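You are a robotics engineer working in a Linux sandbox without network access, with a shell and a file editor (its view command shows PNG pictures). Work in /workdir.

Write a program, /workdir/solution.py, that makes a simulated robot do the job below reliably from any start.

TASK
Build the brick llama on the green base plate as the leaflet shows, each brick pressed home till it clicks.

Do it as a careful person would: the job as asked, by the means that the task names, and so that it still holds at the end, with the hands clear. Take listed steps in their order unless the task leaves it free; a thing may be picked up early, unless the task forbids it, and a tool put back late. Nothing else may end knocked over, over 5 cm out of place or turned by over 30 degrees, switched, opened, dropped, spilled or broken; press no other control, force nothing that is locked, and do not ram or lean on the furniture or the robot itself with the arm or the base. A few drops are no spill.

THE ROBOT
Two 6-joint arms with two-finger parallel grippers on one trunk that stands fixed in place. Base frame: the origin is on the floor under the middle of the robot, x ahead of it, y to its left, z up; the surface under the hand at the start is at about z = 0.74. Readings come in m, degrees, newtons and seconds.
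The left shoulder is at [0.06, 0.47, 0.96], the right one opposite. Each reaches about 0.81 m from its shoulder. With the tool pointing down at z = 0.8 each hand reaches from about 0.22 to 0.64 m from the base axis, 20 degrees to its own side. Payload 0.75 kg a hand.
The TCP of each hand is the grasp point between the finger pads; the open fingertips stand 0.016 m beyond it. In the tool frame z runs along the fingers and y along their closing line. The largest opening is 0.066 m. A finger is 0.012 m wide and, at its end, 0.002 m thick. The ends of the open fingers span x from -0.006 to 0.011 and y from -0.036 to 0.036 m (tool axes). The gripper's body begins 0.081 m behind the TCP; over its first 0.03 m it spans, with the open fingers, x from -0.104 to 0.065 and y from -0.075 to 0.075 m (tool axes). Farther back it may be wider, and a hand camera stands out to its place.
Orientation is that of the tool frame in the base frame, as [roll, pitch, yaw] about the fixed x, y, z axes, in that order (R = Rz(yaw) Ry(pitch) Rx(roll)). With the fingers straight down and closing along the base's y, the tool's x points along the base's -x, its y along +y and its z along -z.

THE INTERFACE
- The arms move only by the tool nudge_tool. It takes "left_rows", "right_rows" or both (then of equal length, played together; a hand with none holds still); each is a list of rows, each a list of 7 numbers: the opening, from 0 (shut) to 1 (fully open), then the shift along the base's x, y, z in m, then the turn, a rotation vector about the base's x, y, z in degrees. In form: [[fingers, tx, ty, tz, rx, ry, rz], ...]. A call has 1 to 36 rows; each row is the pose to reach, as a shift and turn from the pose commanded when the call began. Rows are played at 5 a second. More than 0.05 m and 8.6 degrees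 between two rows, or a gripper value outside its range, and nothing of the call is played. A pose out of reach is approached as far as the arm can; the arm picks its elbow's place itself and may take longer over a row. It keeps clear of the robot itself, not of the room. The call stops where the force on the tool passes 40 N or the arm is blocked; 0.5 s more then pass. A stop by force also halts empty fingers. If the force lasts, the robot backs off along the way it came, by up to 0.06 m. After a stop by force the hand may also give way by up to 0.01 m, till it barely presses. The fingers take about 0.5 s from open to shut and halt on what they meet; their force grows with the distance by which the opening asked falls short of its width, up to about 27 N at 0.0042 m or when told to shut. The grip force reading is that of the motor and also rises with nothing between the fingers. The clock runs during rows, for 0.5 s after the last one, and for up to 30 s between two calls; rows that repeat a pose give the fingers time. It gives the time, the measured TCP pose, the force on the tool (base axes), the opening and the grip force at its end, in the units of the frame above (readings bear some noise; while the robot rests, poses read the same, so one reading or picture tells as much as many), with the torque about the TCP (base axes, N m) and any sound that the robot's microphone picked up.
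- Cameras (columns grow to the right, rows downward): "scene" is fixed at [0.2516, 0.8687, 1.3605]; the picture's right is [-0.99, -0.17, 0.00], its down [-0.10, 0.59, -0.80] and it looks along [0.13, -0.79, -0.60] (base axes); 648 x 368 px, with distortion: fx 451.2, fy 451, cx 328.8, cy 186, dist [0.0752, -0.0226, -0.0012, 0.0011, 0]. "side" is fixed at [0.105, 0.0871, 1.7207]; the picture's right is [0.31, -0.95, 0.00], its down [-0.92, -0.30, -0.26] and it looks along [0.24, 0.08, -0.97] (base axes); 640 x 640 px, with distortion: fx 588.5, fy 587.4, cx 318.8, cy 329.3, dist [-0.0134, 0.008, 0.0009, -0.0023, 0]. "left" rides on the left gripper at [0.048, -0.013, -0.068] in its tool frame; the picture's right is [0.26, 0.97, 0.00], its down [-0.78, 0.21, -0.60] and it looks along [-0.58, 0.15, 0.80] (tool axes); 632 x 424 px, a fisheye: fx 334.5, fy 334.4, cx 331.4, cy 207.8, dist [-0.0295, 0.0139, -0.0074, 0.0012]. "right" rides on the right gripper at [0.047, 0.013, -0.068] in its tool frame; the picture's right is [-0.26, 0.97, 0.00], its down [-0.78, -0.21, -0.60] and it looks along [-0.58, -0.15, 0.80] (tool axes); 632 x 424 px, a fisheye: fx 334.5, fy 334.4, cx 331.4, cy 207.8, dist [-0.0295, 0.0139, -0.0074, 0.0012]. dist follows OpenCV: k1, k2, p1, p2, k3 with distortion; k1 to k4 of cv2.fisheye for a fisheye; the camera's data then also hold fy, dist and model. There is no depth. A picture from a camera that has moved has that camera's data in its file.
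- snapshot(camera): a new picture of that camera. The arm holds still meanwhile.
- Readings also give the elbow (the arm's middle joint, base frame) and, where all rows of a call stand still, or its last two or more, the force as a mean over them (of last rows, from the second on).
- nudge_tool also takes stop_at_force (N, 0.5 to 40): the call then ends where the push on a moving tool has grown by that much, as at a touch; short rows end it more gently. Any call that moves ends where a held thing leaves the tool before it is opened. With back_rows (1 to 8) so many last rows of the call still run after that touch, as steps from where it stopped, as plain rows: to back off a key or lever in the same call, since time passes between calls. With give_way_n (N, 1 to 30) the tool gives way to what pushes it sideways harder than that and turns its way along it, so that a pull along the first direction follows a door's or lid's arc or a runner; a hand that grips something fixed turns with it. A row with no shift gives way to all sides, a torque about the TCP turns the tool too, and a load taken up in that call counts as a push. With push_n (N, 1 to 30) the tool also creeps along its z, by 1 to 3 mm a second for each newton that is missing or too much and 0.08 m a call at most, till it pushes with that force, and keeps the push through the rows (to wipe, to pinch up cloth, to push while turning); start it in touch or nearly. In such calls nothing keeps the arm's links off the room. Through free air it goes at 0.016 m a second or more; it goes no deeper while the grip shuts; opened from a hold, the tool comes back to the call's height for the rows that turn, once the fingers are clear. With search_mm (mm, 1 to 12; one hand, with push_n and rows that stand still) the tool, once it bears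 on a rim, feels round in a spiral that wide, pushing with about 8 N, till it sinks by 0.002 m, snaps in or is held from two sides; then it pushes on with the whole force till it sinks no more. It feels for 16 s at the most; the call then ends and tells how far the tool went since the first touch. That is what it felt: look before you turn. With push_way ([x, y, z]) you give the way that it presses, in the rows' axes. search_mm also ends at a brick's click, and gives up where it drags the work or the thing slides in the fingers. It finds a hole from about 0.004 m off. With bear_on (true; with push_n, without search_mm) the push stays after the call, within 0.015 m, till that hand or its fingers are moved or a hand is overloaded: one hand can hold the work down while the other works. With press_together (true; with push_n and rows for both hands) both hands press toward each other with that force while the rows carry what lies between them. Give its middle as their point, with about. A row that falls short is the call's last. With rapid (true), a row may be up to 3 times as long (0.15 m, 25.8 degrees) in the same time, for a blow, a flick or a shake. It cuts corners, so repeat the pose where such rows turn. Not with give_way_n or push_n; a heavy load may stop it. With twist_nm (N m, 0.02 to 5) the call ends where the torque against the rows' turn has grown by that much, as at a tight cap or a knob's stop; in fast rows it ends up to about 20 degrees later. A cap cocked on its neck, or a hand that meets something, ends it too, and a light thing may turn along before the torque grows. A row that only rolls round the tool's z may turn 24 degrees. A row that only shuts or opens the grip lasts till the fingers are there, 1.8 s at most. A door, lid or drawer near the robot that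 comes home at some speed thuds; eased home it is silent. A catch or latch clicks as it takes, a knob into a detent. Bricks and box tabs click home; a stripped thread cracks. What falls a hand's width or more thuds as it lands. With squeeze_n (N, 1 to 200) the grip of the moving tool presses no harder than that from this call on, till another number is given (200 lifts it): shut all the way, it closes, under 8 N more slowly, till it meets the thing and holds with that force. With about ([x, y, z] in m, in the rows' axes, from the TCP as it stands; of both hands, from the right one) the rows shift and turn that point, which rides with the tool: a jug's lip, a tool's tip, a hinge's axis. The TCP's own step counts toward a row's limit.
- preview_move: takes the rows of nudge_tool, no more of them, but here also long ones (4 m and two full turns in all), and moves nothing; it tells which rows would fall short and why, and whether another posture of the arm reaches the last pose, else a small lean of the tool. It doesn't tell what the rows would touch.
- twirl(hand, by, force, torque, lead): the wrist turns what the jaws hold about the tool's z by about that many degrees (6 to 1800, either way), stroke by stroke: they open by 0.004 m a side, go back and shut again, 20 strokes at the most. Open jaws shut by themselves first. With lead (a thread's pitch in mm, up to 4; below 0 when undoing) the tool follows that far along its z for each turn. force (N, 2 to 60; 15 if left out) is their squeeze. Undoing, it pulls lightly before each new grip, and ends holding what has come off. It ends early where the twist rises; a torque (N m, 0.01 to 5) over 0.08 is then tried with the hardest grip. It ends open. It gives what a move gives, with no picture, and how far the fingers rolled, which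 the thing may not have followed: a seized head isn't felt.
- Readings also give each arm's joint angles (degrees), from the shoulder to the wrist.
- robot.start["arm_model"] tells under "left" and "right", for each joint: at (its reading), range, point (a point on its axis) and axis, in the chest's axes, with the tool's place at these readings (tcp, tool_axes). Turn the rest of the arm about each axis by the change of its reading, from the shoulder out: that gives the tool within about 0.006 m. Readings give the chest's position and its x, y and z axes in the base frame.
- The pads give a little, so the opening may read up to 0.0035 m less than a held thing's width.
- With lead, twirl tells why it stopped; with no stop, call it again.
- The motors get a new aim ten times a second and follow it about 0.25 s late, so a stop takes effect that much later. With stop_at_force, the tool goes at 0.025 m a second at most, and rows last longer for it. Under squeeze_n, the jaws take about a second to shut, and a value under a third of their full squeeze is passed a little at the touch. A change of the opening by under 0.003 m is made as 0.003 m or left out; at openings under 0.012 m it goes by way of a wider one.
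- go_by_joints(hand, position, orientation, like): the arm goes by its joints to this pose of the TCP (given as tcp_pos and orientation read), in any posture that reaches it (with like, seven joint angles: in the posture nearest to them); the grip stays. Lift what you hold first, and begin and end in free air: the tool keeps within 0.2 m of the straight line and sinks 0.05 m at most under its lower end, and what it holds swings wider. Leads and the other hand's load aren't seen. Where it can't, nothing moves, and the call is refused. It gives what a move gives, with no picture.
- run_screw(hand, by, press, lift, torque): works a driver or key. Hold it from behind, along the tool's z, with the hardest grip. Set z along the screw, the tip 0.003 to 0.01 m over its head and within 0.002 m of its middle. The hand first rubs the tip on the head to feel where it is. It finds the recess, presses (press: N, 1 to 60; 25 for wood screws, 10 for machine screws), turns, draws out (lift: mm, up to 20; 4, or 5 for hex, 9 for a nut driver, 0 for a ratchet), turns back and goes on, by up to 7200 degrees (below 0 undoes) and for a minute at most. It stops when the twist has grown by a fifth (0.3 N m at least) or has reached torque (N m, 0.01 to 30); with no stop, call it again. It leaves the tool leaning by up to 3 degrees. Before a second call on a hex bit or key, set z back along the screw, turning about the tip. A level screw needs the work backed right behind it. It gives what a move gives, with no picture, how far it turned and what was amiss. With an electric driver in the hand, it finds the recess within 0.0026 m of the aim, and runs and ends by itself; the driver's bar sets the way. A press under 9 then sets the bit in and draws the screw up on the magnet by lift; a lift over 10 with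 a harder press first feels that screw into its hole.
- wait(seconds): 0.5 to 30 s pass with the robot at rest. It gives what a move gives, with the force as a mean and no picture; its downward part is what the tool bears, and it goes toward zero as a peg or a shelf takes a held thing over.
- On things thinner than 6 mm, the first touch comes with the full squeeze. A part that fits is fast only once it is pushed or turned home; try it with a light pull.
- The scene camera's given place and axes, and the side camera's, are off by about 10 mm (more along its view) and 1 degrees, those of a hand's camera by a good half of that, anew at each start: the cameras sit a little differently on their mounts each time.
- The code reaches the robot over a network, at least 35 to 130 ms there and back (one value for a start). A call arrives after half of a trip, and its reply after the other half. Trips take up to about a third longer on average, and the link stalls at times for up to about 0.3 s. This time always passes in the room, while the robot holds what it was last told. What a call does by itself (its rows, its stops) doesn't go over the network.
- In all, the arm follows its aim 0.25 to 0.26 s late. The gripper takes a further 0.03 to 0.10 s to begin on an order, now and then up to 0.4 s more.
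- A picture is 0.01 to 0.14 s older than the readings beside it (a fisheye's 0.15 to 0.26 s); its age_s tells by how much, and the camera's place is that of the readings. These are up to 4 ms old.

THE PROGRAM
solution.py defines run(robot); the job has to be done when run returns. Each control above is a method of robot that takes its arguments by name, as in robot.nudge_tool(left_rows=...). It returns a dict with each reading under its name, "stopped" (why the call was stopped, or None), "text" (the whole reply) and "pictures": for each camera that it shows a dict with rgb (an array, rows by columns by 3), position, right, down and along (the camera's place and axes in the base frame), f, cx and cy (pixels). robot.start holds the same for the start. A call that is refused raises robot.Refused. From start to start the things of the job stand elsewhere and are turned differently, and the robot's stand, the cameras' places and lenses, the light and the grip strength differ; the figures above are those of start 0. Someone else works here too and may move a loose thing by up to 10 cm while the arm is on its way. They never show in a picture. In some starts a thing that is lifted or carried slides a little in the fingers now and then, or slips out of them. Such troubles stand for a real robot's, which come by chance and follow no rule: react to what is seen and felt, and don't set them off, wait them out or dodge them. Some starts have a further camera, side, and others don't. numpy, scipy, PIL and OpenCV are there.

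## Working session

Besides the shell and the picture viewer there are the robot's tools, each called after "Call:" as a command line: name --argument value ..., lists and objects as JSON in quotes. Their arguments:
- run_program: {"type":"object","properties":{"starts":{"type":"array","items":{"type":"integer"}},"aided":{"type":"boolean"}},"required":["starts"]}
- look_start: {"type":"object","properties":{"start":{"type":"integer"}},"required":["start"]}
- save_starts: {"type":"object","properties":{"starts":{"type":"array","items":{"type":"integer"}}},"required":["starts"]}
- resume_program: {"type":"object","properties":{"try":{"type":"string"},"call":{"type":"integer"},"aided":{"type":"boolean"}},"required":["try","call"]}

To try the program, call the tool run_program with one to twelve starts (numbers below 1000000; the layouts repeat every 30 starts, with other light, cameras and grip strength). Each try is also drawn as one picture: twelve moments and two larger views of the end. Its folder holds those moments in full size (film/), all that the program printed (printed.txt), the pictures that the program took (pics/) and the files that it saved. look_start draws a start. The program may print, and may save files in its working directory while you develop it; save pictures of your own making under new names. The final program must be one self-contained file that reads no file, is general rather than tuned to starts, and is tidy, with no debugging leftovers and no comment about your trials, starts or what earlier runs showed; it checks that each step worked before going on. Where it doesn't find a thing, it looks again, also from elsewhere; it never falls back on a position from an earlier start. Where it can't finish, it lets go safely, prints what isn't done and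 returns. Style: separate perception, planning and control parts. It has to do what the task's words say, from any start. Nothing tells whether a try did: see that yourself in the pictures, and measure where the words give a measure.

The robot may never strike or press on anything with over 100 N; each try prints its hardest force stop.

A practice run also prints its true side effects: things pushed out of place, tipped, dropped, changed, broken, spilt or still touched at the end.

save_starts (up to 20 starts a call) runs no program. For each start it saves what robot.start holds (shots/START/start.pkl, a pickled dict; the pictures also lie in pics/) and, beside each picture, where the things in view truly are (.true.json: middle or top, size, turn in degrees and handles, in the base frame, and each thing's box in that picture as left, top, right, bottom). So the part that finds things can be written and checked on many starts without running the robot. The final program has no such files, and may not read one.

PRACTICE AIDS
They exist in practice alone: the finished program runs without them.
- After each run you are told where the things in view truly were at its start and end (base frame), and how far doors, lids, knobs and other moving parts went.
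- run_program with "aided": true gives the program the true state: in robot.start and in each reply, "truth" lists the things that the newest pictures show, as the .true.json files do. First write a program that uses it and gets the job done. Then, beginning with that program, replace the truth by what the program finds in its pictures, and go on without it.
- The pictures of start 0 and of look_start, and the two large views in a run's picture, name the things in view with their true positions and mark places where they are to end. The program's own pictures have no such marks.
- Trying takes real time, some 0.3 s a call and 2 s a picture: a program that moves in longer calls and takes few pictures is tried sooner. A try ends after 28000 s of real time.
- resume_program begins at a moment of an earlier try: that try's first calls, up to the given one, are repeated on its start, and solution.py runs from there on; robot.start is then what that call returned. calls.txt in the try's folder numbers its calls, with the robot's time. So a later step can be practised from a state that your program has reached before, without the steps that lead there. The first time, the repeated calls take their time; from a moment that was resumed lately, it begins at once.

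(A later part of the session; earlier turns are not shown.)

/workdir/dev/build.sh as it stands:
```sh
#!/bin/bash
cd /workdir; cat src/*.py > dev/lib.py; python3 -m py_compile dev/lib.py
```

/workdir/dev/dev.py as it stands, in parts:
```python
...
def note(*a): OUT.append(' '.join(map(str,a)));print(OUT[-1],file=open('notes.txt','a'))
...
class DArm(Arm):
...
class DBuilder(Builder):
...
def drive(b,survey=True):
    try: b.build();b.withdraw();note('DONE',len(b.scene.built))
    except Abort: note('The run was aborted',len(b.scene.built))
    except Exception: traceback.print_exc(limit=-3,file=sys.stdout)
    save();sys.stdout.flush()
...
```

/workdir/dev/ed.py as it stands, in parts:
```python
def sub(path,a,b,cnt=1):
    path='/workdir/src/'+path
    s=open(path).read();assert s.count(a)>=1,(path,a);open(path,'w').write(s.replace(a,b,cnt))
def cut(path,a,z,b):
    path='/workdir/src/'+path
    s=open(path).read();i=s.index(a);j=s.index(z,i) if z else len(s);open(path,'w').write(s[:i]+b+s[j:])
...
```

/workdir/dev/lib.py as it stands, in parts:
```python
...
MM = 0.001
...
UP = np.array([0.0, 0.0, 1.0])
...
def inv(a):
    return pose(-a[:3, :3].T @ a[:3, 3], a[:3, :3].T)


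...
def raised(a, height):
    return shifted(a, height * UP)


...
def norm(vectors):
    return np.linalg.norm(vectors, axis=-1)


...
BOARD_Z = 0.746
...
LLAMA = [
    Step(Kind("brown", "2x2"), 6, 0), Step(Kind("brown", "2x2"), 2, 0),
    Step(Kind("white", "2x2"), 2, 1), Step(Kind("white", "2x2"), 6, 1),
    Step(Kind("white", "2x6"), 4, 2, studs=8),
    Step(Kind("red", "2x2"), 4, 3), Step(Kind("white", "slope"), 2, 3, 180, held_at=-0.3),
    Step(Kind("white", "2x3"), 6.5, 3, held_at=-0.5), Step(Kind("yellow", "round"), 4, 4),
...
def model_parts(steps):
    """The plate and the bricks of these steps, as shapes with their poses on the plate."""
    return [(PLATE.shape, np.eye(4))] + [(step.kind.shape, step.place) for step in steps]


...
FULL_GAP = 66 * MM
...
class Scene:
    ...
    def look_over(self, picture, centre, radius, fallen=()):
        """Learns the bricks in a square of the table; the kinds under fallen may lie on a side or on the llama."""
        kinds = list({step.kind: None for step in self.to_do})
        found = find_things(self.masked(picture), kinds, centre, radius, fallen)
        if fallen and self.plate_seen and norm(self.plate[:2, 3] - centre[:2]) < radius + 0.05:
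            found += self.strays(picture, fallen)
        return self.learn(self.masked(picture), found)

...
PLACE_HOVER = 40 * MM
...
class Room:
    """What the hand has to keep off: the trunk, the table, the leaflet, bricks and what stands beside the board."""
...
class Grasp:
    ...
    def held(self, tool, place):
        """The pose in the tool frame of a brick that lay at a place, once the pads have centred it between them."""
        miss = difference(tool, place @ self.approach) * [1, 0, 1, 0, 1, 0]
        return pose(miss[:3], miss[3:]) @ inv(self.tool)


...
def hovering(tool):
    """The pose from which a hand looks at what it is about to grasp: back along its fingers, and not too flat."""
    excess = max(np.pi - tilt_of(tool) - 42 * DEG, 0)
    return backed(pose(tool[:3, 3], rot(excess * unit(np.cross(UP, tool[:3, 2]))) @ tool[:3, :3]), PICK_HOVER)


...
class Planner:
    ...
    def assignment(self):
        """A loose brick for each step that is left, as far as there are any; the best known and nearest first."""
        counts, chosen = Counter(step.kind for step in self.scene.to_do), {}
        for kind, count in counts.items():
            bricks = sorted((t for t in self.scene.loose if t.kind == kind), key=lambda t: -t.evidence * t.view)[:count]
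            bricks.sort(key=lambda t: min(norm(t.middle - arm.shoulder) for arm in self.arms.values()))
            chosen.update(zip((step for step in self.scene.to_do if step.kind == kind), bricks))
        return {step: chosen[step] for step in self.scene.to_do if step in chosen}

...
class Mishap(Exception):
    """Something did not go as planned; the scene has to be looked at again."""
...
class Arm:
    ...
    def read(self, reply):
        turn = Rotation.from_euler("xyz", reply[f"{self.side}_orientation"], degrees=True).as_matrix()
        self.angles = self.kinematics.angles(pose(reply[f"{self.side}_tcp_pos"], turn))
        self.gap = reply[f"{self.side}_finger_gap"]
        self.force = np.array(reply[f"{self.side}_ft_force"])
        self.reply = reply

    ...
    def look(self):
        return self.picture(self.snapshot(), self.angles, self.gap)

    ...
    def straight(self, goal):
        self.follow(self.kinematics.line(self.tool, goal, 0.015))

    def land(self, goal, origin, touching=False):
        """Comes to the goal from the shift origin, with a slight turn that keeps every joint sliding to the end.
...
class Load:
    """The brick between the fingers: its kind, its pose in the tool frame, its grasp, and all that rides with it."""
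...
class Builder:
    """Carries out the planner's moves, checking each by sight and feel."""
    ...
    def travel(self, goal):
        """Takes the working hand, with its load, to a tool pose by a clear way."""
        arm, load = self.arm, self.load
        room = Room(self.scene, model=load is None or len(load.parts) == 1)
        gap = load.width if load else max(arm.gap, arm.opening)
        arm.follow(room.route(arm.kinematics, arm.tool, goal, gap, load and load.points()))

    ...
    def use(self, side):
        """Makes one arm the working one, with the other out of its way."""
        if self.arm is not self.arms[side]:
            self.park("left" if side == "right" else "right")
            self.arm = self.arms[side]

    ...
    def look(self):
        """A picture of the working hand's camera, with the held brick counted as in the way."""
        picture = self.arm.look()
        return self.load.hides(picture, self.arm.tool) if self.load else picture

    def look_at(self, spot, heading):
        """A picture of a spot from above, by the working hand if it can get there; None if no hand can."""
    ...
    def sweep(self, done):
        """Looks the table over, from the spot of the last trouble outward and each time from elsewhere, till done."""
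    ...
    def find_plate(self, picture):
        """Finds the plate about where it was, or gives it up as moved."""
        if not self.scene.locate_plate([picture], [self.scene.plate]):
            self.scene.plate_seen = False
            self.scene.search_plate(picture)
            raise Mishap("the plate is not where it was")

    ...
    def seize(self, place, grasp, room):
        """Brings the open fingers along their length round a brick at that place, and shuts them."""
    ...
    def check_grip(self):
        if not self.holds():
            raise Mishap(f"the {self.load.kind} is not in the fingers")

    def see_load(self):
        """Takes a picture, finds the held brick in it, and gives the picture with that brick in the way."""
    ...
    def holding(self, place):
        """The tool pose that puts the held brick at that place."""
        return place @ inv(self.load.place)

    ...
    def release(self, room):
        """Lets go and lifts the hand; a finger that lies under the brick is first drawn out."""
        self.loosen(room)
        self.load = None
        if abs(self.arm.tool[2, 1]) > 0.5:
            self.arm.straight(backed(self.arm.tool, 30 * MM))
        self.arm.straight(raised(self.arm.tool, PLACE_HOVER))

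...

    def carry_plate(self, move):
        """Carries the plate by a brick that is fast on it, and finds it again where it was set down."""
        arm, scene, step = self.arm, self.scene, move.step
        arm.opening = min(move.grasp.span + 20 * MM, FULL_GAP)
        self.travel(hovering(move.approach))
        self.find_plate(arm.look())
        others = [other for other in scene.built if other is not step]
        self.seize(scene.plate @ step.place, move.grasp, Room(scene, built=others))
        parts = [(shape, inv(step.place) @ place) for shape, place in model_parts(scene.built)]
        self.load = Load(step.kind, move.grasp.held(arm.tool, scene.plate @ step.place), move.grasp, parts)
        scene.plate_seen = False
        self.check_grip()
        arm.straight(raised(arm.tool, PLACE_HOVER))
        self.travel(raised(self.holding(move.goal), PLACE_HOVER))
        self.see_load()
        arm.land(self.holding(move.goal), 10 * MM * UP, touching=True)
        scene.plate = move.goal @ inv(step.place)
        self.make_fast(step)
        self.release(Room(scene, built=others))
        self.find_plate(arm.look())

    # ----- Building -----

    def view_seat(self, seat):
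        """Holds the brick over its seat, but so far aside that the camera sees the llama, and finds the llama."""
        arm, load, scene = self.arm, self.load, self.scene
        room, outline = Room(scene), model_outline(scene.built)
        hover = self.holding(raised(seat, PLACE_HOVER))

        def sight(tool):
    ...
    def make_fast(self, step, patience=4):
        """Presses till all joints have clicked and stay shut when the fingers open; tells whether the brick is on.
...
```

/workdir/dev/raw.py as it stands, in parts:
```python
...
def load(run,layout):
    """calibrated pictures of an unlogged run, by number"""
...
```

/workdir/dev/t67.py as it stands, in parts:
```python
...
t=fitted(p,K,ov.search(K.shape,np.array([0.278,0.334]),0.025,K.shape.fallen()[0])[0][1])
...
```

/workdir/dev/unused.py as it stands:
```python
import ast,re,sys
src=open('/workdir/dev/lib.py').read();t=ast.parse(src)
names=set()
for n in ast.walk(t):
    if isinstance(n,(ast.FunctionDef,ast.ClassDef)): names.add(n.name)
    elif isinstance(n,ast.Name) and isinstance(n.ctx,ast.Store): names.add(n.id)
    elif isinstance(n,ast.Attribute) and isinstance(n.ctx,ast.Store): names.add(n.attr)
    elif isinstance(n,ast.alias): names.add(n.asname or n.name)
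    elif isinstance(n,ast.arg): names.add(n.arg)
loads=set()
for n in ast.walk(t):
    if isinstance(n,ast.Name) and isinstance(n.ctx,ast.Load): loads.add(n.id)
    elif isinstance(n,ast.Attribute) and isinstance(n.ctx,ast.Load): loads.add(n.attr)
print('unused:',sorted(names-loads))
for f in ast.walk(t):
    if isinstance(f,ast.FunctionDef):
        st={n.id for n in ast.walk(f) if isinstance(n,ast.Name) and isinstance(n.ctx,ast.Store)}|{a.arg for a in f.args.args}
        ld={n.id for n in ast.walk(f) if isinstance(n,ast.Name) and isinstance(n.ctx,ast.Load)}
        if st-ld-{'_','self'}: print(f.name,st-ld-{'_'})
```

```bash
cd /workdir && sed -n '/^def spread/,$p' src/c_fit.py; cat dev/plain.py; cat dev/ed.py; cat dev/raw.py
```

```text
def spread(shift, height, tilt, turn):
    """The information matrix of a guess that is off by about these mm and degrees."""
    return np.diag(np.r_[np.array([shift, shift, height]) * MM, np.array([tilt, tilt, turn]) * DEG] ** -2.0)


def claims(pixels, normals, kinds, offsets):
    """The share that each point of an outline has in the edge that it found; a nearer point takes it away."""
    found = pixels + offsets[:, None] * normals
    pairs = KDTree(pixels).query_pairs(10, output_type="ndarray")
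    own, other = np.r_[pairs, pairs[:, ::-1]].T
    step = found[own] - pixels[other]
    across = abs((step * normals[other]).sum(1))
    rival = (abs((normals[own] * normals[other]).sum(1)) > 0.9) & (norm(step) ** 2 - across ** 2 < 6 ** 2)
    rival &= (kinds[other] != FOOT) & (kinds[own] + kinds[other] != HOLE + RIM)
    taken = np.bincount(own, rival & (across < abs(offsets[own]) - 0.5), len(pixels)) > 0
    shared = np.bincount(own, rival * ~taken[other] * np.exp(-(norm(found[own] - found[other]) / 3) ** 2), len(pixels))
    return ~taken / (1 + shared)


def fit_outline(views, guess, prior, reaches=(6, 4, 3, 2, 2)):
    """Moves a guessed pose till the outline lies on the edges of the pictures; views are (picture, outline)."""
    place = guess
    for reach in reaches:
        found = []
        for picture, outline in views:
            seen = picture.visible(outline, place)
            pixels, normals = picture.across(seen, place)
            offsets, clear = picture.find_edges(pixels, normals, seen.kinds, reach)
            trust = clear * EDGE_TRUST[seen.kinds] * claims(pixels, normals, seen.kinds, offsets)
            found.append((picture, seen, normals, (pixels * normals).sum(1) + offsets, clear, trust))
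        for width in (0.5, 0.33, 0.25):
            information, pull, agreement = prior.copy(), prior @ difference(place, guess), []
            for picture, seen, normals, goal, clear, trust in found:
                points = apply(place, seen.points)
                at, *nudged = [(picture.project(points + 1e-5 * step) * normals).sum(1)
                               for step in (np.zeros(3), *place[:3, :3].T)]
                slope = (np.array(nudged) - at).T * 1e5
                tolerance = np.hypot(width * reach, 0.2 * MM * norm(slope))
                slope = np.c_[slope, np.cross(seen.points, slope)]
                error = goal - at
                weight = trust / (1 + (error / tolerance) ** 2) ** 2 / (reach / 2) ** 2
                information += slope.T @ (slope * weight[:, None])
                pull += slope.T @ (weight * error)
                agreement.append(clear * np.exp(-error ** 2))
            step = np.linalg.solve(information, pull)
            place = place @ pose(step[:3], step[3:])
    seen = found[0][1] if len(found) == 1 else Outline.joined([entry[1] for entry in found])
    return Fit(place, information, seen, np.concatenate(agreement))


def best_guesses(picture, outline, expected, guesses):
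    """The two of a stack of poses near the expected one that put most of the outline on edges."""
    seen = picture.visible(outline, expected)
    seen = seen.only(slice(None, None, len(seen.points) // 250 + 1))
    _, normals = picture.across(seen, expected)
    pixels = picture.project(apply(guesses, seen.points))
    soft = cv2.GaussianBlur(picture.image, (0, 0), 1.3)
    outer, inner = (sample(soft, pixels + step * normals) for step in (2, -2))
    change = (outer - inner) / ((outer + inner).mean(-1, keepdims=True) + 40)
    return guesses[np.argsort(-clearness(edge_strength(change, seen.kinds)) @ EDGE_TRUST[seen.kinds])[:2]]


def fit_among(picture, outline, expected, guesses, prior):
    """The best fit that starts from the expected pose or from the most promising of a stack of guesses."""
    starts = [expected, *best_guesses(picture, outline, expected, guesses)]
    return max((fit_outline([(picture, outline)], start, prior) for start in starts), key=Fit.evidence)


def fit_mount(shots, nominal):
    """The camera's pose on the hand, from pictures of the dark fingers; shots are (picture data, gap)."""
    views = [(Picture(data, nominal), finger_outline(gap)) for data, gap in shots]
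    steps = np.arange(-14, 14.1, 2) * MM
    shifts = grid(steps, steps, steps)
    places = np.tile(np.eye(4), (len(shifts), 1, 1))
    places[:, :3, 3] = shifts
    score = -(norm(shifts) / (60 * MM)) ** 2
    for picture, outline in views:
        pixels, normals = picture.across(outline.only(slice(None, None, 2)), places)
        light = np.log(picture.image.max(2) + 10)
        score += np.clip(sample(light, pixels + 6 * normals) - sample(light, pixels - 6 * normals), -0.5, 0.5).mean(1)
    fits = [fit_outline(views, places[i], spread(5, 5, 0.5, 0.5), (8, 5, 3, 2, 2)) for i in np.argsort(-score)[:6]]
    return inv(max(fits, key=Fit.quality).place) @ nominal
import sys; sys.path.insert(0,'/workdir/dev')
from dev import *
def run(robot):
    drive(DBuilder(robot))
def sub(path,a,b,cnt=1):
    path='/workdir/src/'+path
    s=open(path).read();assert s.count(a)>=1,(path,a);open(path,'w').write(s.replace(a,b,cnt))
def cut(path,a,z,b):
    path='/workdir/src/'+path
    s=open(path).read();i=s.index(a);j=s.index(z,i) if z else len(s);open(path,'w').write(s[:i]+b+s[j:])
A,B,C,D,E,F,G,H,I='a_geometry.py b_kit.py c_fit.py d_detect.py e_calibrate.py f_scene.py g_plan.py h_arm.py i_build.py'.split()
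from t47 import *
import glob,json,truth,os
def data(f):
    d=json.load(open(f[:-4]+'.json'));d['rgb']=cv2.imread(f)[...,::-1].copy();return d
def load(run,layout):
    """calibrated pictures of an unlogged run, by number"""
    fs={int(f.split('/')[-1][:3]):f for f in sorted(glob.glob('/workdir/runs/%s/pics/*.png'%run)) if f.split('/')[-1][:3]!='000'}
    cache='/tmp/raw_%s.pkl'%run;st=truth.start(layout);K={s:Kinematics(st,s) for s in SURVEY};nom={}
    for s in SURVEY:
        T=pose(st[s+'_tcp_pos'],Rotation.from_euler('xyz',st[s+'_orientation'],degrees=True).as_matrix());nom[s]=inv(T)@camera_pose(st['pictures'][s])
    side=lambda n:'left' if 'left' in fs[n].split('/')[-1] else 'right'
    ang=lambda n:K[side(n)].angles(camera_pose(data(fs[n]))@inv(nom[side(n)]))
    def pic(eye,n,gap):
        a=ang(n);return Picture(data(fs[n]),eye.camera(a),[x@inv(eye.tool(a)) for x in finger_solids(gap)])
    if not os.path.exists(cache):
        eyes={};shots=[];first=sorted(fs)[:10]
        for s in SURVEY:
            ns=[n for n in first if side(n)==s];gaps=[FULL_GAP*(0.8 if k%2 else 1) for k in range(len(ns))]
            eyes[s]=Eye(K[s],fit_mount([(data(fs[n]),g) for n,g in zip(ns,gaps)],nom[s]))
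            sh=[Shot(eyes[s],ang(n),pic(eyes[s],n,g)) for n,g in zip(ns,gaps)]
            for x in sh: x.things=find_things(x.picture,KINDS+[PLATE],x.picture.eye[:3,3]+[.07,0,0],.22)
            calibrate(sh);shots+=sh
        calibrate(shots);pickle.dump(eyes,open(cache,'wb'))
    eyes=pickle.load(open(cache,'rb'))
    return lambda n,gap=0.055:pic(eyes[side(n)],n,gap),eyes
```

```bash
cd /workdir && cat src/d_detect.py; cat dev/dev.py
```

```text
# ----- Finding bricks -----

# The part of the table that is searched, as its least and greatest x and y.
AREA = np.array([[0.20, -0.42], [0.72, 0.58]])


class Overhead:
    """A picture redrawn from straight above, one pixel to the mm, for matching outlines against its edges."""

    WAYS = 16

    def __init__(self, picture, low, high, floor):
        self.picture, self.low, self.floor = picture, low, floor
        self.z = floor + BRICK_HEIGHT
        xs, ys = (np.arange(a, b, 0.5 * MM) for a, b in zip(low, high))
        points = grid(xs, ys, [self.z]).reshape(len(xs), len(ys), 3)
        self.image = cv2.pyrDown(sample(picture.image, picture.project(points)))
        rough = points[::8, ::8]
        clear = picture.shows(rough.reshape(-1, 3), 2 * MM).reshape(rough.shape[:2])
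        self.clear = cv2.resize(clear.astype(np.float32), self.image.shape[1::-1]) > 0.99
        level = cv2.blur(self.image.mean(2), (7, 7))[..., None] + 20
        dx, dy = (cv2.Sobel(self.image, cv2.CV_32F, *order) / (6 * level) for order in ((0, 1), (1, 0)))
        xx, yy, xy = (dx * dx).mean(2), (dy * dy).mean(2), (dx * dy).mean(2)
        self.size = np.sqrt(xx + yy)
        self.way = 0.5 * np.arctan2(2 * xy, xx - yy)
        self.way += np.pi * (np.cos(self.way) * dx.mean(2) + np.sin(self.way) * dy.mean(2) < 0)
        self.weight = clearness(self.size) * (self.size / (cv2.dilate(self.size, np.ones((3, 3))) + 1e-6)) ** 2
        self.responses = self.edge_responses()

    def edge_responses(self):
        """For each direction, where an edge brightens toward it, and then where one runs across it at all."""
        signed = [cv2.dilate(self.weight * np.maximum(np.cos(self.way - angle), 0) ** 6, np.ones((3, 3)))
                  for angle in (np.arange(self.WAYS) * 2 * np.pi / self.WAYS).astype(np.float32)]
        either = np.maximum(signed, np.roll(signed, self.WAYS // 2, 0))
        return np.concatenate([signed, either]).astype(np.float32) * self.clear - np.float32(CHANCE) * self.clear

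    def spots(self):
        """Places with edges in more than one direction, the strongest first."""
        weight = self.weight * self.clear
        total, cos, sin = (cv2.GaussianBlur(weight * part, (0, 0), 9)
                           for part in (1, np.cos(2 * self.way), np.sin(2 * self.way)))
        busy = total - np.hypot(cos, sin)
        peaks = np.argwhere((busy == cv2.dilate(busy, np.ones((21, 21)))) & (busy > 0.03))
        return self.low + peaks[np.argsort(-busy[tuple(peaks.T)])] * MM

    def patches(self, colour):
        """The middles of patches of a colour that are about as large as a brick."""
        mask = (self.clear & (self.picture.colours(self.image) == colour)).astype(np.uint8)
        _, _, stats, middles = cv2.connectedComponentsWithStats(cv2.morphologyEx(mask, cv2.MORPH_OPEN, np.ones((5, 5))))
        areas = stats[:, cv2.CC_STAT_AREA]
        return self.low + middles[(200 < areas) & (areas < 4500), ::-1] * MM

    def flatten(self, points):
        eye = self.picture.eye[:3, 3]
        rays = points - eye
        return (eye[:2] + rays[:, :2] * ((self.z - eye[2]) / rays[:, 2:]) - self.low) / MM

    def match(self, shape, place, radius):
        """The best level shift of a brick from a place, by up to the radius, and its score."""
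        seen = facing(shape.sketch, apply(inv(place), self.picture.eye[:3, 3])).moved(place)
        pixels = self.flatten(seen.points)
        along, out = (self.flatten(seen.points + 1e-4 * v) - pixels for v in (seen.tangents, seen.outward))
        normals = along[:, ::-1] * [-1, 1]
        flip = ((normals * out).sum(1) < 0) ^ (seen.kinds == RIM)
        ways = np.round((np.arctan2(normals[:, 1], normals[:, 0]) / np.pi + flip) * self.WAYS / 2).astype(int)
        maps = ways % self.WAYS + self.WAYS * ~np.isin(seen.kinds, (HOLE, RIM))
        steps = np.arange(-int(radius / MM), int(radius / MM) + 1, 2)
        rows, columns = (np.clip(np.round(pixels[:, k, None]).astype(int) + steps, 0, self.clear.shape[k] - 1)
                         for k in (0, 1))
        values = self.responses[maps[:, None, None], rows[:, :, None], columns[:, None, :]]
        scores = np.tensordot(EDGE_TRUST[seen.kinds], values, 1)
        best = np.unravel_index(np.argmax(scores), scores.shape)
        return scores[best], shifted(place, np.r_[steps[list(best)] * MM, 0])

    def search(self, shape, spot, radius, rest=np.eye(4)):
        """The poses of a shape near a spot with their scores, the best first."""
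        stride = min(10 * DEG, 2.5 * MM / norm(shape.half))
        span = 2 * np.pi / (shape.turns if abs(rest[2, 2]) > 0.99 else 1)
        yaws = np.linspace(0, span, int(span / stride), endpoint=False)
        matches = [self.match(shape, flat_pose(*spot, self.floor, yaw) @ rest, radius) for yaw in yaws]
        return sorted(matches, key=lambda match: -match[0])

    def colours_near(self, spot):
        row, column = ((spot - self.low) / MM).astype(int)
        window = np.s_[max(row - 14, 0):row + 15, max(column - 14, 0):column + 15]
        names, counts = np.unique(self.picture.colours(self.image[window][self.clear[window]]), return_counts=True)
        return set(names[counts > 50])

    def guesses(self, attitudes, spot):
        """Of attitudes (kind, rest), those that match best near a spot, as (kind, place)."""
        colours = self.colours_near(spot)
        matches = [(*self.search(kind.shape, spot, norm(kind.shape.half) + 4 * MM, rest)[0], kind)
                   for kind, rest in attitudes if kind.colour in colours]
        matches.sort(key=lambda match: -match[0])
        return [(kind, place) for score, place, kind in matches[:5] if score > max(0.4 * matches[0][0], 0)]


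@dataclass(eq=False)
class Thing:
    """A brick or the plate as a picture showed it; view is 1 where it was seen whole, near and from above."""

    kind: Kind
    place: np.ndarray
    quality: float = 1.0
    evidence: float = 0.0
    view: float = 1.0

    @property
    def middle(self):
        return apply(self.place, self.kind.shape.middle)

    @property
    def upright(self):
        return tilt_of(self.place) < 35 * DEG

    @property
    def planes(self):
        return self.kind.shape.planes @ inv(self.place)

    def gap_to(self, points):
        return outside(points, self.planes)

    def overlaps(self, other):
        if norm(self.middle - other.middle) > norm(self.kind.shape.half) + norm(other.kind.shape.half):
            return False
        level = shifted(other.place, (self.middle - other.middle) * UP)
        return (self.gap_to(apply(level, other.kind.shape.filling)) < 0).mean() > 0.08


def fallen_evidence(picture, kind, fit):
    """The evidence of a fit in which edges that lie on one another count once, and studs of the wrong colour tell."""
    sights = unit(apply(fit.place, fit.seen.points) - picture.eye[:3, 3]) * norm((fit.place - picture.eye)[:3, 3])
    crowds = KDTree(sights).query_ball_point(sights, 1.1 * MM, return_length=True)
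    studs = apply(fit.place, np.concatenate(kind.shape.studs[:, None] + grid([-2, 2], [-2, 2], [2.5]) * MM))
    foreign = picture.shows(studs) & ~np.isin(picture.colours_at(studs), (kind.colour, "black"))
    return 1.3 * EDGE_TRUST[fit.seen.kinds] @ ((fit.agreement - CHANCE) / crowds) - 20 * foreign.mean()


def judged(picture, kind, fit):
    """A fit as a thing, weighed by how well its edges and its colour agree with the picture."""
    shape = kind.shape
    filling = apply(fit.place, shape.filling)
    clear = picture.shows(filling)
    colours = picture.colours_at(filling[clear])
    shade = min((colours == "black").sum(), len(colours) / 2)
    purity = (colours == kind.colour).sum() / max(len(colours) - shade, 1)
    evidence = fit.evidence() if tilt_of(fit.place) < 35 * DEG else fallen_evidence(picture, kind, fit)
    evidence -= EDGE_TRUST[fit.seen.kinds].sum() * max(0.9 - purity, 0)
    sight = picture.eye[:3, 3] - fit.place[:3, 3]
    view = clear.mean() ** 2 * min(0.15 / norm(sight), 1) * min(unit(sight)[2] / 0.75, 1)
    return Thing(kind, fit.place, fit.quality() * np.interp(purity, [0, 0.9], [0.4, 1]), evidence, view)


def stands_out(picture, thing):
    """Whether what lies round a brick in the picture is mostly of another colour."""
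    eye = picture.eye[:3, 3]
    around = apply(thing.place, box_skin(thing.kind.shape.box[[0, -1]].T + [-5 * MM, 5 * MM], 6 * MM))
    around = around[~hidden(2 * around - eye, eye, thing.planes, 2 * MM) & picture.shows(around)]
    return (picture.colours_at(around) != thing.kind.colour).sum() > 0.7 * len(around)


def covers(picture, thing, fit):
    """Whether a brick, if it were there, would hide edges of a fit that the picture plainly shows."""
    return fit.quality(hidden(apply(fit.place, fit.seen.points), picture.eye[:3, 3], thing.planes)) > 0.35


def fitted(picture, kind, place):
    """A roughly placed thing, fitted to the picture."""
    first = np.clip(3 * MM * picture.focal[0] / norm(place[:3, 3] - picture.eye[:3, 3]), 4, 10)
    turn = np.kron(np.eye(2), place[:3, :3])
    fit = fit_outline([(picture, kind.shape.outline)], place, turn.T @ spread(3, 5, 5, 5) @ turn,
                      (first, 0.65 * first, 3, 2, 2))
    return judged(picture, kind, fit)


def lowered(picture, shape, place, floor):
    """A pose moved along the line of sight till the brick touches that floor."""
    sight = place[:3, 3] - picture.eye[:3, 3]
    return shifted(place, sight * (floor - apply(place, shape.solid)[:, 2].min()) / sight[2])


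def best_lie(picture, thing):
    """A fallen brick may have its studs at either end and lie on the board or beside it: the best such fit."""
    shape, options = thing.kind.shape, [thing]
    steps = np.arange(-7.5, 8, 1.5) * MM
    for yaw, floor in grid([0, np.pi], [BOARD_Z, TABLE_Z]):
        place = lowered(picture, shape, pose(thing.middle, yaw * UP) @ pose(-thing.middle) @ thing.place, floor)
        starts = best_guesses(picture, shape.outline, place, flat_poses(grid(steps, steps, [0], [0])) @ place)
        options += [fitted(picture, thing.kind, start) for start in starts]
    return max(options, key=lambda option: option.evidence)


def refined(picture, thing):
    """A brick that fits only in part may lie otherwise or stand tilted, as on the board's edge: the best such fit."""
    if thing.kind == PLATE or not 0.2 < thing.quality < 0.66:
        return thing
    if not thing.upright:
        return best_lie(picture, thing)
    shape = thing.kind.shape
    top = shape.studs.mean(0)
    level = pose(apply(thing.place, top), (0, 0, yaw_of(thing.place)))
    tilts = [0 * UP] + [13 * DEG * rot((0, 0, angle))[0] for angle in np.arange(8) * np.pi / 4]
    options = [fitted(picture, thing.kind, lowered(picture, shape, level @ pose(turn=tilt) @ pose(-top), TABLE_Z))
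               for tilt in tilts]
    best = fitted(picture, thing.kind, max(options, key=lambda option: option.evidence).place)
    return best if best.evidence > thing.evidence + 5 else thing


def find_things(picture, kinds, centre, radius, fallen=(), floor=BOARD_Z):
    """The things of these kinds in a square of the table; the kinds under fallen may also lie on a side or lean."""
    low, high = np.maximum(centre[:2] - radius, AREA[0]), np.minimum(centre[:2] + radius, AREA[1])
    if min(high - low) < 0.04:
        return []
    overhead = Overhead(picture, low, high, floor)
    upright = [(kind, np.eye(4)) for kind in kinds]
    lying = [(kind, rest) for kind in fallen for rest in kind.shape.fallen()]
    leaning = [(kind, rest) for kind in fallen for rest in kind.shape.leaning() if floor == BOARD_Z]
    spots = np.concatenate([*map(overhead.patches, sorted({kind.colour for kind in fallen})), overhead.spots()[:40]])
    found = []
    for attitudes, refinements, least_evidence in ((upright, 2, 3), (lying, 4, 3), (leaning, 1, 55)):
        for spot in spots:
            settled = [t for t in found if t.quality > 0.55 and (t.upright or attitudes is lying)]
            if any(t.gap_to(np.r_[spot, t.middle[2]]) < 8 * MM for t in settled):
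                continue
            fits = [fitted(picture, kind, place) for kind, place in overhead.guesses(attitudes, spot)]
            fits = [t for t in fits if t.upright or floor > BOARD_Z or t.evidence > 70 or stands_out(picture, t)]
            fits = [refined(picture, t) for t in sorted(fits, key=lambda t: -t.evidence)[:refinements]]
            found += [t for t in fits if t.evidence > least_evidence]
    return apart(found, lambda thing: thing.evidence)


def apart(things, merit):
    """Of things that would fill the same room, the one with the most merit."""
    kept = []
    for thing in sorted(things, key=merit, reverse=True):
        if not any(other.overlaps(thing) or thing.overlaps(other) for other in kept):
            kept.append(thing)
    return kept


def fit_held(picture, kind, tool, expected):
    """A brick between the pads, where it may have slid along them or turned about their closing line."""
    pads = tool @ pose(FINGERTIP - [0, 0, 5 * MM])
    slides = grid(np.arange(-8, 9, 2) * MM, np.array([-1, 0, 1]) * MM, np.arange(-6, 9, 2) * MM,
                  [0], np.arange(-20, 21, 4) * DEG, [0])
    guesses = pads @ np.array([pose(slide[:3], slide[3:]) for slide in slides]) @ inv(pads) @ expected
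    sizes = np.r_[3 * MM, 0.7 * MM, 3 * MM, 1 * DEG, 5 * DEG, (5 if kind.form == "round" else 1) * DEG]
    turn = np.kron(np.eye(2), tool[:3, :3].T @ expected[:3, :3])
    return fit_among(picture, kind.shape.outline, expected, guesses, turn.T @ np.diag(sizes ** -2.0) @ turn)


def fit_model(picture, built, expected):
    """The plate with the bricks on it, standing within a few mm of where it is expected."""
    steps = np.arange(-4.5, 5, 1.5) * MM
    guesses = expected @ flat_poses(grid(steps, steps, [0], np.array([-2, 0, 2]) * DEG))
    return fit_among(picture, model_outline(built), expected, guesses, spread(3, 1.5, 0.5, 2))


def find_model(pictures, built, guesses):
    """The fit of the plate and its bricks that the pictures bear out best, up to some studs from a guess."""
    views = [(picture, model_outline(built)) for picture in pictures]

    def fit_at(place):
        return fit_outline(views, place, spread(2, 1.5, 0.5, 1.5), (4, 2, 2))

    best = max((fit_at(fit_model(pictures[0], built, guess).place) for guess in guesses), key=Fit.evidence)
    for _ in range(4):
        beside = [fit_at(best.place @ pose((x * PITCH, y * PITCH, 0))) for x, y in ((1, 0), (-1, 0), (0, 1), (0, -1))]
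        better = max(beside, key=Fit.evidence)
        if better.evidence() < best.evidence() + 12:
            break
        best = better
    return best
from t6 import *
import os,lib,traceback
LOG=[];T0=time.time()
OUT=[]
def note(*a): OUT.append(' '.join(map(str,a)));print(OUT[-1],file=open('notes.txt','a'))
lib.print=note
def f1(d): return ' '.join('%.1f'%v for v in np.r_[d[:3]*1e3,d[3:]/DEG])
class DArm(Arm):
    tag='';n=0
    def play(s,aims):
        a0=s.angles.copy()
        try: super().play(aims)
        finally:
            DArm.clock=s.reply['clock']
            LOG.append(dict(kind='move',side=s.side,a0=a0,aims=np.array(aims),a=s.angles.copy(),F=s.reply[s.side+'_ft_force'],gap=s.gap,text=s.reply['text'],tool=s.tool))
    def call(s,control,**kw):
        rep=super().call(control,**kw);DArm.clock=rep.get('clock',getattr(DArm,'clock',0));ex=[e for e in extra(rep) if 'picture' not in e]
        if 'camera' in kw: DArm.truth=rep.get('truth');ex=[e for e in ex if 'heard' in e]
        if ex: note('    t%.0f'%DArm.clock,[f.name for f in traceback.extract_stack() if f.filename.endswith('lib.py') and f.name not in('play','send','follow','call')][-1],[e[:200] for e in ex])
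        return rep
    def land(s,goal,origin,touching=False):
        super().land(goal,origin,touching);DArm.le=(s.tool-goal)[:3,3]*1e3;LOG[-1]['land']=(touching,DArm.le)
    def press(s,force,point,**kw):
        super().press(force,point,**kw)
        if norm(force)>2: note('    press %.0f'%norm(force),s.force,'gap',s.gap)
    def look(s):
        p=super().look();DArm.n+=1;DArm.last=p;q=copy.copy(p);q.image=cv2.imencode('.png',np.uint8(p.image+0.5))[1]
        LOG.append(dict(kind='pic',n=DArm.n,pic=q,tool=s.tool,state=copy.deepcopy((DArm.b.scene.plate,len(DArm.b.scene.built),DArm.b.load and (DArm.b.load.kind,DArm.b.load.place),[(t.kind,t.place) for t in DArm.b.scene.loose])),truth=DArm.truth));return p
QS={}
_fh=lib.fit_held
def fh(*a):
    f=_fh(*a);QS['held']=f.quality();d=difference(a[3],f.place)
    if f.quality()<0.4 or norm(d[:3])>2*MM or norm(d[3:])>3*DEG: note('    held #%d q%.2f moved'%(DArm.n,f.quality()),f1(d))
    return f
lib.fit_held=fh
SHOTS=[];_cal=lib.calibrate
def cal(shots): SHOTS.append(shots);_cal(shots)
lib.calibrate=cal
class Abort(Exception): pass
LIMIT=dict(real=3500,mishaps=14,moves=70,sweeps=14)
class Counting:
    def __init__(s,r): s.r=r;s.calls=0;s.start=r.start;s.Refused=r.Refused
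    def __getattr__(s,k):
        f=getattr(s.r,k)
        def g(**kw):
            if time.time()-T0>LIMIT['real'] or sum(l.startswith('Mishap') for l in OUT)>=LIMIT['mishaps']: raise Abort()
            s.calls+=1;return f(**kw)
        return g
lib.Arm=DArm
class DBuilder(Builder):
    def __init__(s,robot):
        s.robot=Counting(robot);super().__init__(s.robot);DArm.b=s
    def misalignment(s,step):
        p=s.scene.plate;e=super().misalignment(step);d=difference(p,s.scene.plate);note('  #%d'%DArm.n,f1(difference(s.scene.plate@step.place,s.arm.tool@s.load.place)),'q%.0f'%(QS['held']*100),'pl',f1(d) if norm(d[:3])>1.2*MM or norm(d[3:])>0.6*DEG else '');return e
    def pick(s,m):
        r=super().pick(m)
        if r and m.grasp.skew>0.01: note('    gap after skew %.1f'%(s.arm.gap*1e3))
        return r
    def release(s,room):
        super().release(room)
        if s.watch and len(s.scene.built)>6: tower(s)
    watch=False
    def sweep(s,done):
        s.dump('state_%03d.pkl'%s.robot.calls);note('sweep c%d'%s.robot.calls,'missing',list(map(str,s.scene.missing())),s.scene.plate_seen);LIMIT['sweeps']-=1
        if LIMIT['sweeps']<0: raise Abort()
        super().sweep(done)
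    def look_at(s,spot,heading):
        p=super().look_at(spot,heading);note('  look #%d'%DArm.n if p else '  no view',(spot[:2]*1e3).round(),'missing',list(map(str,s.scene.missing())),s.scene.plate_seen);return p
    def dump(s,name):
        rs=[a.robot for a in s.arms.values()];r=s.robot;s.robot=None
        for a in s.arms.values(): a.robot=None;a.reply={k:v for k,v in a.reply.items() if k!='pictures'}
        s.ncalls=r.calls;pickle.dump(s,open(name,'wb'));s.robot=r
        for a in s.arms.values(): a.robot=r
    @staticmethod
    def resume(robot,name):
        s=pickle.load(open(name,'rb'));s.robot=Counting(robot);s.robot.calls=s.ncalls;DArm.b=s
        s.scene.built=LLAMA[:len(s.scene.built)]
        if not hasattr(s,"ear"): s.ear=Ear();s.ear.fast=len(s.scene.built)
        for a in s.arms.values():
            a.robot=s.robot;a.ear=s.ear
            if not hasattr(a,'first_picture'): a.first_picture=pickle.load(open('/workdir/shots/0/start.pkl','rb'))['pictures'][a.side]
        return s
    def carry_out(s,m):
        s.dump('state_%03d.pkl'%s.robot.calls)
        LIMIT['moves']-=1
        if LIMIT['moves']<0: raise Abort()
        note('c%d t%.0f r%.0f'%(s.robot.calls,getattr(DArm,'clock',0),time.time()-T0),m.side,m.brick.kind if m.brick else 'PLATE','step %d'%LLAMA.index(m.step) if m.step else 'stage','lean %.0f skew %.0f'%(m.grasp.lean/DEG,m.grasp.skew/DEG),(m.place[:2,3]*1e3).round(),'->',(m.goal[:2,3]*1e3).round(),'head %.0f'%wrapd(yaw_of(m.goal@m.grasp.tool)/DEG+180))
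        super().carry_out(m)
    def survey(s):
        super().survey();shots=SHOTS[-1]
        for a in s.arms.values(): note('cal',a.eye.errors[:6]/DEG,fmt(a.eye.errors[6:]))
        note('misfit ----','leaflet %.3f'%s.scene.leaflet_x,'missing',list(map(str,s.scene.missing())),'n',len(s.scene.loose),'plate',None if s.scene.plate is None else (s.scene.plate[:3,3]*1e3,yaw_of(s.scene.plate)/DEG))
        pickle.dump(shots,open('shots.pkl','wb'))
def wrapd(a): return (a+180)%360-180
def save():
    pickle.dump(LOG,open('log.pkl','wb'))
    print('moves',sum(l[0]=='c' and l[1]!='a' for l in OUT),'pics',DArm.n,'pops',sum('pop' in l for l in OUT),'looks',sum('look #' in l for l in OUT),'real %.0f'%(time.time()-T0));print('\n'.join([l[:130] for l in OUT if l.startswith(('Mishap','DONE','The')) or 'thud' in l][-8:]))
def unpack(e):
    p=copy.copy(e['pic']);p.image=np.float32(cv2.imdecode(p.image,1));return p
def drive(b,survey=True):
    try: b.build();b.withdraw();note('DONE',len(b.scene.built))
    except Abort: note('The run was aborted',len(b.scene.built))
    except Exception: traceback.print_exc(limit=-3,file=sys.stdout)
    save();sys.stdout.flush()
def tower(b,cam='scene'):
    tr=b.robot.snapshot(camera=cam).get('truth') or []
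    note('   truth',' '.join('%s:%.0f,%.0f,%.0f/%s'%(str(tkind(t)).replace(' ',''),*(np.array(t['centre'])*1e3),t['tilt']) for t in sorted(tr,key=lambda t:t['centre'][2]) if tkind(t) and t['centre'][2]>0.8 and 'red' not in t['name'] and 'round' not in t['name']))
def anti(brick):
    shape,axes=brick.kind.shape,brick.place[:3,:3];tilt=tilt_of(brick.place)
    lines=[unit(np.cross(axes[:,2],UP))] if tilt>20*DEG else [axes[:,0],axes[:,1]]
    point=np.r_[brick.middle[:2],max(brick.middle[2]-5*MM,BOARD_Z+3*MM)]
    for line in lines:
        width=np.ptp(shape.corners@axes.T@line)
        for sign,lean in grid([1,-1],LEANS[abs(LEANS)>20*DEG]):
            heading=np.arctan2(sign*line[1],sign*line[0])-np.pi/2;g=grasp_at(point,heading,lean,width)
            turn=tool_axes(heading,lean-78*DEG*np.sign(lean))@g.tool[:3,:3].T@axes
            if width<50*MM and tilt_of(turn)>tilt+60*DEG: yield replace(g,tool=inv(brick.place)@g.tool),turn
def scramble(b,names):
    """dev only: tips bricks over (a name twice: upside down)"""
    keep=lib.turnovers;last=None
    for name in names:
        lib.turnovers=anti
        c=sorted([t for t in b.scene.loose if str(t.kind)==name],key=lambda t:(t.upright,norm(t.middle[:2]-[0.38,0.15])))
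        m=next(filter(None,(b.planner.turn_over(t) for t in c)),None);lib.turnovers=keep
        if m is None: note('no way to tip',name);continue
        try: b.carry_out(m)
        except Mishap as e: note('scramble mishap',e);b.recover()
        LIMIT['sweeps']+=1;b.sweep(lambda:not b.scene.missing())
        note('  now',[(str(t.kind),(t.middle*1e3).round().tolist(),round(tilt_of(t.place)/DEG),round(t.quality,2),round(t.evidence)) for t in b.scene.loose if not t.upright])
def inject(plan):
    """dev only: lets the load go during the nth loaded travel, at that share of the way"""
    count=[0];keep=DBuilder.travel
    def travel(s,goal):
        if s.load and len(s.load.parts)==1:
            count[0]+=1
            if count[0] in plan:
                arm=s.arm;path=Room(s.scene).route(arm.kinematics,arm.tool,goal,s.load.width,s.load.points())
                arm.follow(path[:max(2,int(len(path)*plan[count[0]]))]);arm.grip(s.load.width+5*MM,rows=2);arm.grip(0,rows=4)
                note('INJECT drop',s.load.kind,(arm.tool[:3,3]*1e3).round());raise Mishap('dropped on purpose')
        keep(s,goal)
    DBuilder.travel=travel;LIMIT.update(real=3000,mishaps=16,sweeps=16)
def drop_now(s):
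    arm=s.arm;arm.grip(s.load.width+5*MM,rows=2);arm.grip(0,rows=4)
    note('INJECT drop',s.load.kind,(arm.tool[:3,3]*1e3).round());raise Mishap('dropped on purpose')
def inject_seat(plan):
    """dev only: lets the brick of these steps go from the hover over its seat (9: from 30 mm, 2.5: from 16 mm)"""
    def seated(s,step,height):
        k=LLAMA.index(step)
        if k in plan and abs(plan[k]*MM-height)<1e-6:
            if plan.pop(k)<5: s.arm.straight(Builder.seated(s,step,16*MM))
            drop_now(s)
        return Builder.seated(s,step,height)
    DBuilder.seated=seated;LIMIT.update(real=3000,mishaps=16,sweeps=16)
def try_move(b,m):
    try: b.carry_out(m)
    except Mishap as e: note('test mishap',e);b.recover()
    LIMIT['sweeps']+=1;b.sweep(lambda:not b.scene.missing())
def fetch_test(b,name,pred):
    p=b.planner
    for t in sorted([t for t in b.scene.loose if str(t.kind)==name and t.upright],key=lambda t:norm(t.middle[:2]-[0.42,0.1])):
        room=Room(b.scene,[t]);opts=[(0,s,g) for g in fetching_grasps(t.kind.shape) if pred(g) for s in p.arms]
        for m in p.ways_to_pick(t,room,opts):
            for goal in p.free_goals(m.side,m.grasp,t.kind.shape,np.eye(4),t.middle,room):
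                note('TEST',name);try_move(b,replace(m,goal=goal));return
    note('no way to test',name)
def tip_test(b,name,axis):
    p=b.planner;t=[t for t in b.scene.loose if str(t.kind)==name][0];sh=t.kind.shape;room=Room(b.scene,[t]);ways=[]
    for g in (fallen_grasps(t) if not t.upright else grasps_of(sh)):
        line=(t.place@g.tool)[:3,1]
        if abs(line@t.place[:3,axis])>0.9 and abs(g.lean)>28*DEG: ways.append((g,rot(line*np.sign(g.lean)*78*DEG)@t.place[:3,:3]))
    for side,g,turn in p.ways_to_handle(t,room,ways):
        for goal in p.free_goals(side,g,sh,sh.resting(turn),t.middle,room):
            note('TIP',name);try_move(b,Move(side,t,t.place,g,goal));note('  now',[(str(t.kind),(t.middle*1e3).round().tolist(),round(tilt_of(t.place)/DEG)) for t in b.scene.loose if not t.upright]);return
    note('no way to tip',name)
def inject_refuse(plan):
    """dev only: the first n presses of these steps are left out"""
    def press_home(s,step,patience):
        k=LLAMA.index(step)
        if plan.get(k,0)>0: plan[k]-=1;note('    refused');return False
        return Builder.press_home(s,step,patience)
    def comes_off(s):
        r=Builder.comes_off(s);note('    comes_off #%d'%DArm.n,r);return r
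    DBuilder.press_home=press_home;DBuilder.comes_off=comes_off
```

```bash
cd /workdir && ls -d runs/*/notes.txt | wc -l; grep -l "left the tool" runs/*/notes.txt runs/*/printed.txt 2>/dev/null | sort | uniq | head -40; echo; grep -c "^c[0-9]" runs/*/notes.txt | awk -F: '{s+=$2} END {print "moves",s}'; grep -h "PLATE" runs/*/notes.txt | wc -l; for f in $(grep -l "left the tool" runs/*/notes.txt); do grep -B8 "Mishap.*left the tool" $f | grep "^c[0-9]" | tail -1 | sed "s|^|$f |"; done | cut -c1-150; df -h /workdir | tail -1
```

```text
76
runs/044_start114/notes.txt
runs/044_start114/printed.txt
runs/047_start138/printed.txt
runs/048_start138/notes.txt
runs/048_start138/printed.txt

moves 1312
29
runs/044_start114/notes.txt c186 t427 r686 left white slope step 6 lean 0 skew 0 [392. 319.] -> [508. 145.] head -97
runs/048_start138/notes.txt c64 t203 r258 left PLATE step 0 lean 24 skew 0 [546.  92.] -> [416. -72.] head -30
/dev/vda        252G   13G   69G  16% /
```

```bash
cd /workdir/dev && cat > t72.py <<'E'
import sys,glob,pickle
from dev import *
import dev
for f in sorted(glob.glob('/workdir/runs/0[45]*/notes.txt')):
    if 'PLATE' not in open(f).read(): continue
    try: L=pickle.load(open(f.replace('notes.txt','log.pkl'),'rb'))
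    except Exception as e: print(f,'nolog');continue
    out=[];st=None;prev=None
    for e in L:
        if e['kind']=='pic': st=e['state'];last=e
        elif 'land' in e and e['land'][0] and st and st[2] and st[1]>0 and str(st[2][0]) in [str(s.kind) for s in LLAMA[:st[1]]]:
            z=(e['tool']@st[2][1])[2,3]
            far=norm((e['tool']@st[2][1]-st[0])[:2,3])
            if far>0.06 and z>BOARD_Z+4*MM and (last['tool']-e['tool'])[2,3]>0.03: out.append((round(z*1e3,1),e['land'][1].round(1)))
    print(f.split('/')[-2],out)
E
timeout 550 python3 t72.py
```

```text
043_start110 [(np.float64(752.1), array([ 0.2, -0.4,  0.2]))]
043_start96 [(np.float64(753.1), array([0.1, 0. , 0.8]))]
044_start113 [(np.float64(754.1), array([1.7, 0.2, 1.7])), (np.float64(750.2), array([1.1, 0.3, 0.1]))]
044_start115 [(np.float64(752.1), array([ 1. ,  0.3, -0.2]))]
045_start131 [(np.float64(752.9), array([0.1, 0. , 0.8]))]
045_start137 [(np.float64(752.8), array([-0.1,  0.3,  0.5]))]
046_start121 [(np.float64(753.1), array([ 0.7, -1. ,  0.9]))]
046_start122 [(np.float64(754.0), array([ 0.4, -0.6,  2.1]))]
046_start124 [(np.float64(753.0), array([-2.2,  0.1,  1. ]))]
046_start126 [(np.float64(752.7), array([0.2, 0.2, 0.4]))]
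046_start129 [(np.float64(752.5), array([0.4, 0.3, 0.6]))]
048_start138 [(np.float64(750.4), array([ 0.2, -0.1, -1. ]))]
052_start145 [(np.float64(752.0), array([-0.6,  0.7, -0.6]))]
052_start168 [(np.float64(751.2), array([ 0.5,  0.2, -0.3]))]
053_start151 [(np.float64(752.5), array([ 0.3, -1.5,  0.3]))]
053_start152 [(np.float64(750.9), array([-0. , -0.9, -1.4]))]
053_start154 [(np.float64(752.5), array([-0.4, -1. ,  0.8]))]
053_start156 [(np.float64(752.6), array([-0.7,  0.7,  0.4]))]
```

```bash
cd /workdir/dev && cp -r ../src src_054 && python3 - <<'E'
from ed import *
cut(I,'    def carry_plate(self, move):','    # ----- Building -----','''    def site_is_taken(self, site):
        """Looks whether a brick has come to lie where the plate is to go."""
        picture = self.look_at(site[:3, 3], 0)
        seen = self.scene.look_over(picture, site[:3, 3], 0.13) if picture else []
        return any(brick in seen for brick in self.planner.blockers(site))

    def set_down_plate(self, goal):
        """Lifts the plate and brings the brick by which it is held to the goal; tells whether it came right down."""
        arm = self.arm
        arm.straight(raised(arm.tool, PLACE_HOVER))
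        self.travel(raised(self.holding(goal), PLACE_HOVER))
        self.see_load()
        arm.land(self.holding(goal), 10 * MM * UP, touching=True)
        return (arm.tool - self.holding(goal))[2, 3] < 6 * MM

    def carry_plate(self, move):
        """Carries the plate by a brick that is fast on it; if it lands on something, it is taken back."""
        arm, scene, step = self.arm, self.scene, move.step
        if self.site_is_taken(move.goal @ inv(step.place)):
            return
        self.use(move.side)
        arm.opening = min(move.grasp.span + 20 * MM, FULL_GAP)
        self.travel(hovering(move.approach))
        self.find_plate(arm.look())
        others = [other for other in scene.built if other is not step]
        origin = scene.plate @ step.place
        self.seize(origin, move.grasp, Room(scene, built=others))
        parts = [(shape, inv(step.place) @ place) for shape, place in model_parts(scene.built)]
        self.load = Load(step.kind, move.grasp.held(arm.tool, origin), move.grasp, parts)
        scene.plate_seen, self.trouble_spot = False, move.goal[:3, 3]
        self.check_grip()
        arrived = self.set_down_plate(move.goal)
        if not arrived:
            self.set_down_plate(origin)
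        scene.plate = (move.goal if arrived else origin) @ inv(step.place)
        self.make_fast(step)
        self.release(Room(scene, built=others))
        self.find_plate(arm.look())
        if not arrived:
            self.sweep(lambda: False)
            raise Mishap("something lies where the plate was to go")

''')
sub(G,'''        """A loose brick for each step that is left, as far as there are any; the best known and nearest first."""
        counts, chosen = Counter(step.kind for step in self.scene.to_do), {}
        for kind, count in counts.items():
            bricks = sorted((t for t in self.scene.loose if t.kind == kind), key=lambda t: -t.evidence * t.view)[:count]
            bricks.sort(''','''        """A loose brick for each step that is left, as far as there are any, the nearest first.

        Where too many seem to lie about, those on the plate's site count, and then the best known.
        """
        counts, chosen = Counter(step.kind for step in self.scene.to_do), {}
        blockers = [] if self.site is None else self.blockers(self.site)
        known = sorted(self.scene.loose, key=lambda t: (t not in blockers, -t.evidence * t.view))
        for kind, count in counts.items():
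            bricks = [t for t in known if t.kind == kind][:count]
            bricks.sort(''')
E
cd .. && sh dev/build.sh && python3 dev/unused.py; awk 'length>120' dev/lib.py; cat > solution.py <<'E'
import sys; sys.path.insert(0,'/workdir/dev')
from dev import *
def run(robot):
    DBuilder.site_is_taken=lambda s,site,keep=Builder.site_is_taken,n=[0]:(n.append(0),len(n)>2 and keep(s,site))[1]
    keep=Builder.set_down_plate
    def sdp(s,goal):
        r=keep(s,goal);note('    set down',r,DArm.le.round(1),s.arm.force);return r
    DBuilder.set_down_plate=sdp
    drive(DBuilder(robot))
E
```

```text
unused: ['_', '__init__', '__str__']
```

Call:
run_program --starts '[166]'

```text
start 166: the program ran to its end; ended at 984 s after 419 calls; force stops 0; side effects: none; picture: runs/055_start166/film.png
truly, at the start (base frame, m): green base plate middle [0.565, 0.032, 0.751], turned 65.0 degrees; brown two-by-two brick middle [0.281, 0.153, 0.758], turned 165.0 degrees; brown two-by-two brick middle [0.277, -0.077, 0.758], turned -50.0 degrees; white two-by-two brick middle [0.4, -0.023, 0.758], turned -56.0 degrees; white two-by-two brick middle [0.506, -0.1, 0.758], turned 21.0 degrees; white two-by-six brick middle [0.596, 0.202, 0.758], turned -53.0 degrees; white two-by-two sloped brick middle [0.435, 0.201, 0.758], turned 48.0 degrees; red two-by-two brick middle [0.338, 0.257, 0.756], turned 151.0 degrees; white two-by-three brick middle [0.436, -0.081, 0.758], turned -166.0 degrees; yellow round brick middle [0.344, 0.198, 0.758], turned -2.0 degrees; pink two-by-two brick middle [0.462, 0.036, 0.758], turned 41.0 degrees; white two-by-two brick middle [0.29, 0.096, 0.758], turned 15.0 degrees; beige two-by-three brick middle [0.599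, -0.2, 0.758], turned -13.0 degrees; white two-by-two sloped brick middle [0.294, 0.044, 0.758], turned -82.0 degrees; brown one-by-two brick middle [0.465, 0.105, 0.758], turned 173.0 degrees; folded teal t-shirt middle [0.455, -0.39, 0.771], turned -89.0 degrees
truly, at the end (base frame, m): green base plate middle [0.389, 0.067, 0.751], turned 74.0 degrees; brown two-by-two brick middle [0.393, 0.082, 0.764], turned -16.0 degrees; brown two-by-two brick middle [0.376, 0.02, 0.764], turned -15.0 degrees; white two-by-two brick middle [0.393, 0.082, 0.783], turned 74.0 degrees; white two-by-two brick middle [0.397, 0.098, 0.86], turned -15.0 degrees; white two-by-six brick middle [0.385, 0.051, 0.803], turned 74.0 degrees; white two-by-two sloped brick middle [0.402, 0.113, 0.899], turned 75.0 degrees; red two-by-two brick middle [0.385, 0.051, 0.822], turned 164.0 degrees; white two-by-three brick middle [0.395, 0.09, 0.822], turned -105.0 degrees; yellow round brick middle [0.385, 0.051, 0.841], turned -16.0 degrees; pink two-by-two brick middle [0.398, 0.098, 0.841], turned -106.0 degrees; white two-by-two brick middle [0.376, 0.02, 0.783], turned 75.0 degrees; beige two-by-three brick middle [0.4, 0.106, 0.879], turned 75.0 degrees; white two-by-two sloped brick middle [0.376, 0.02, 0.822], turned -105.0 degrees; brown one-by-two brick middle [0.395, 0.09, 0.899], turned 164.0 degrees; folded teal t-shirt middle [0.455, -0.39, 0.771], turned -89.0 degrees
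truly, parts that move: linen box right latch turns from 0 (shut) to 120 (open) degrees: 118 at the start, 118 to 118 on the way, 118 at the end
moves 23 pics 102 pops 0 looks 2 real 1174
DONE 14
```

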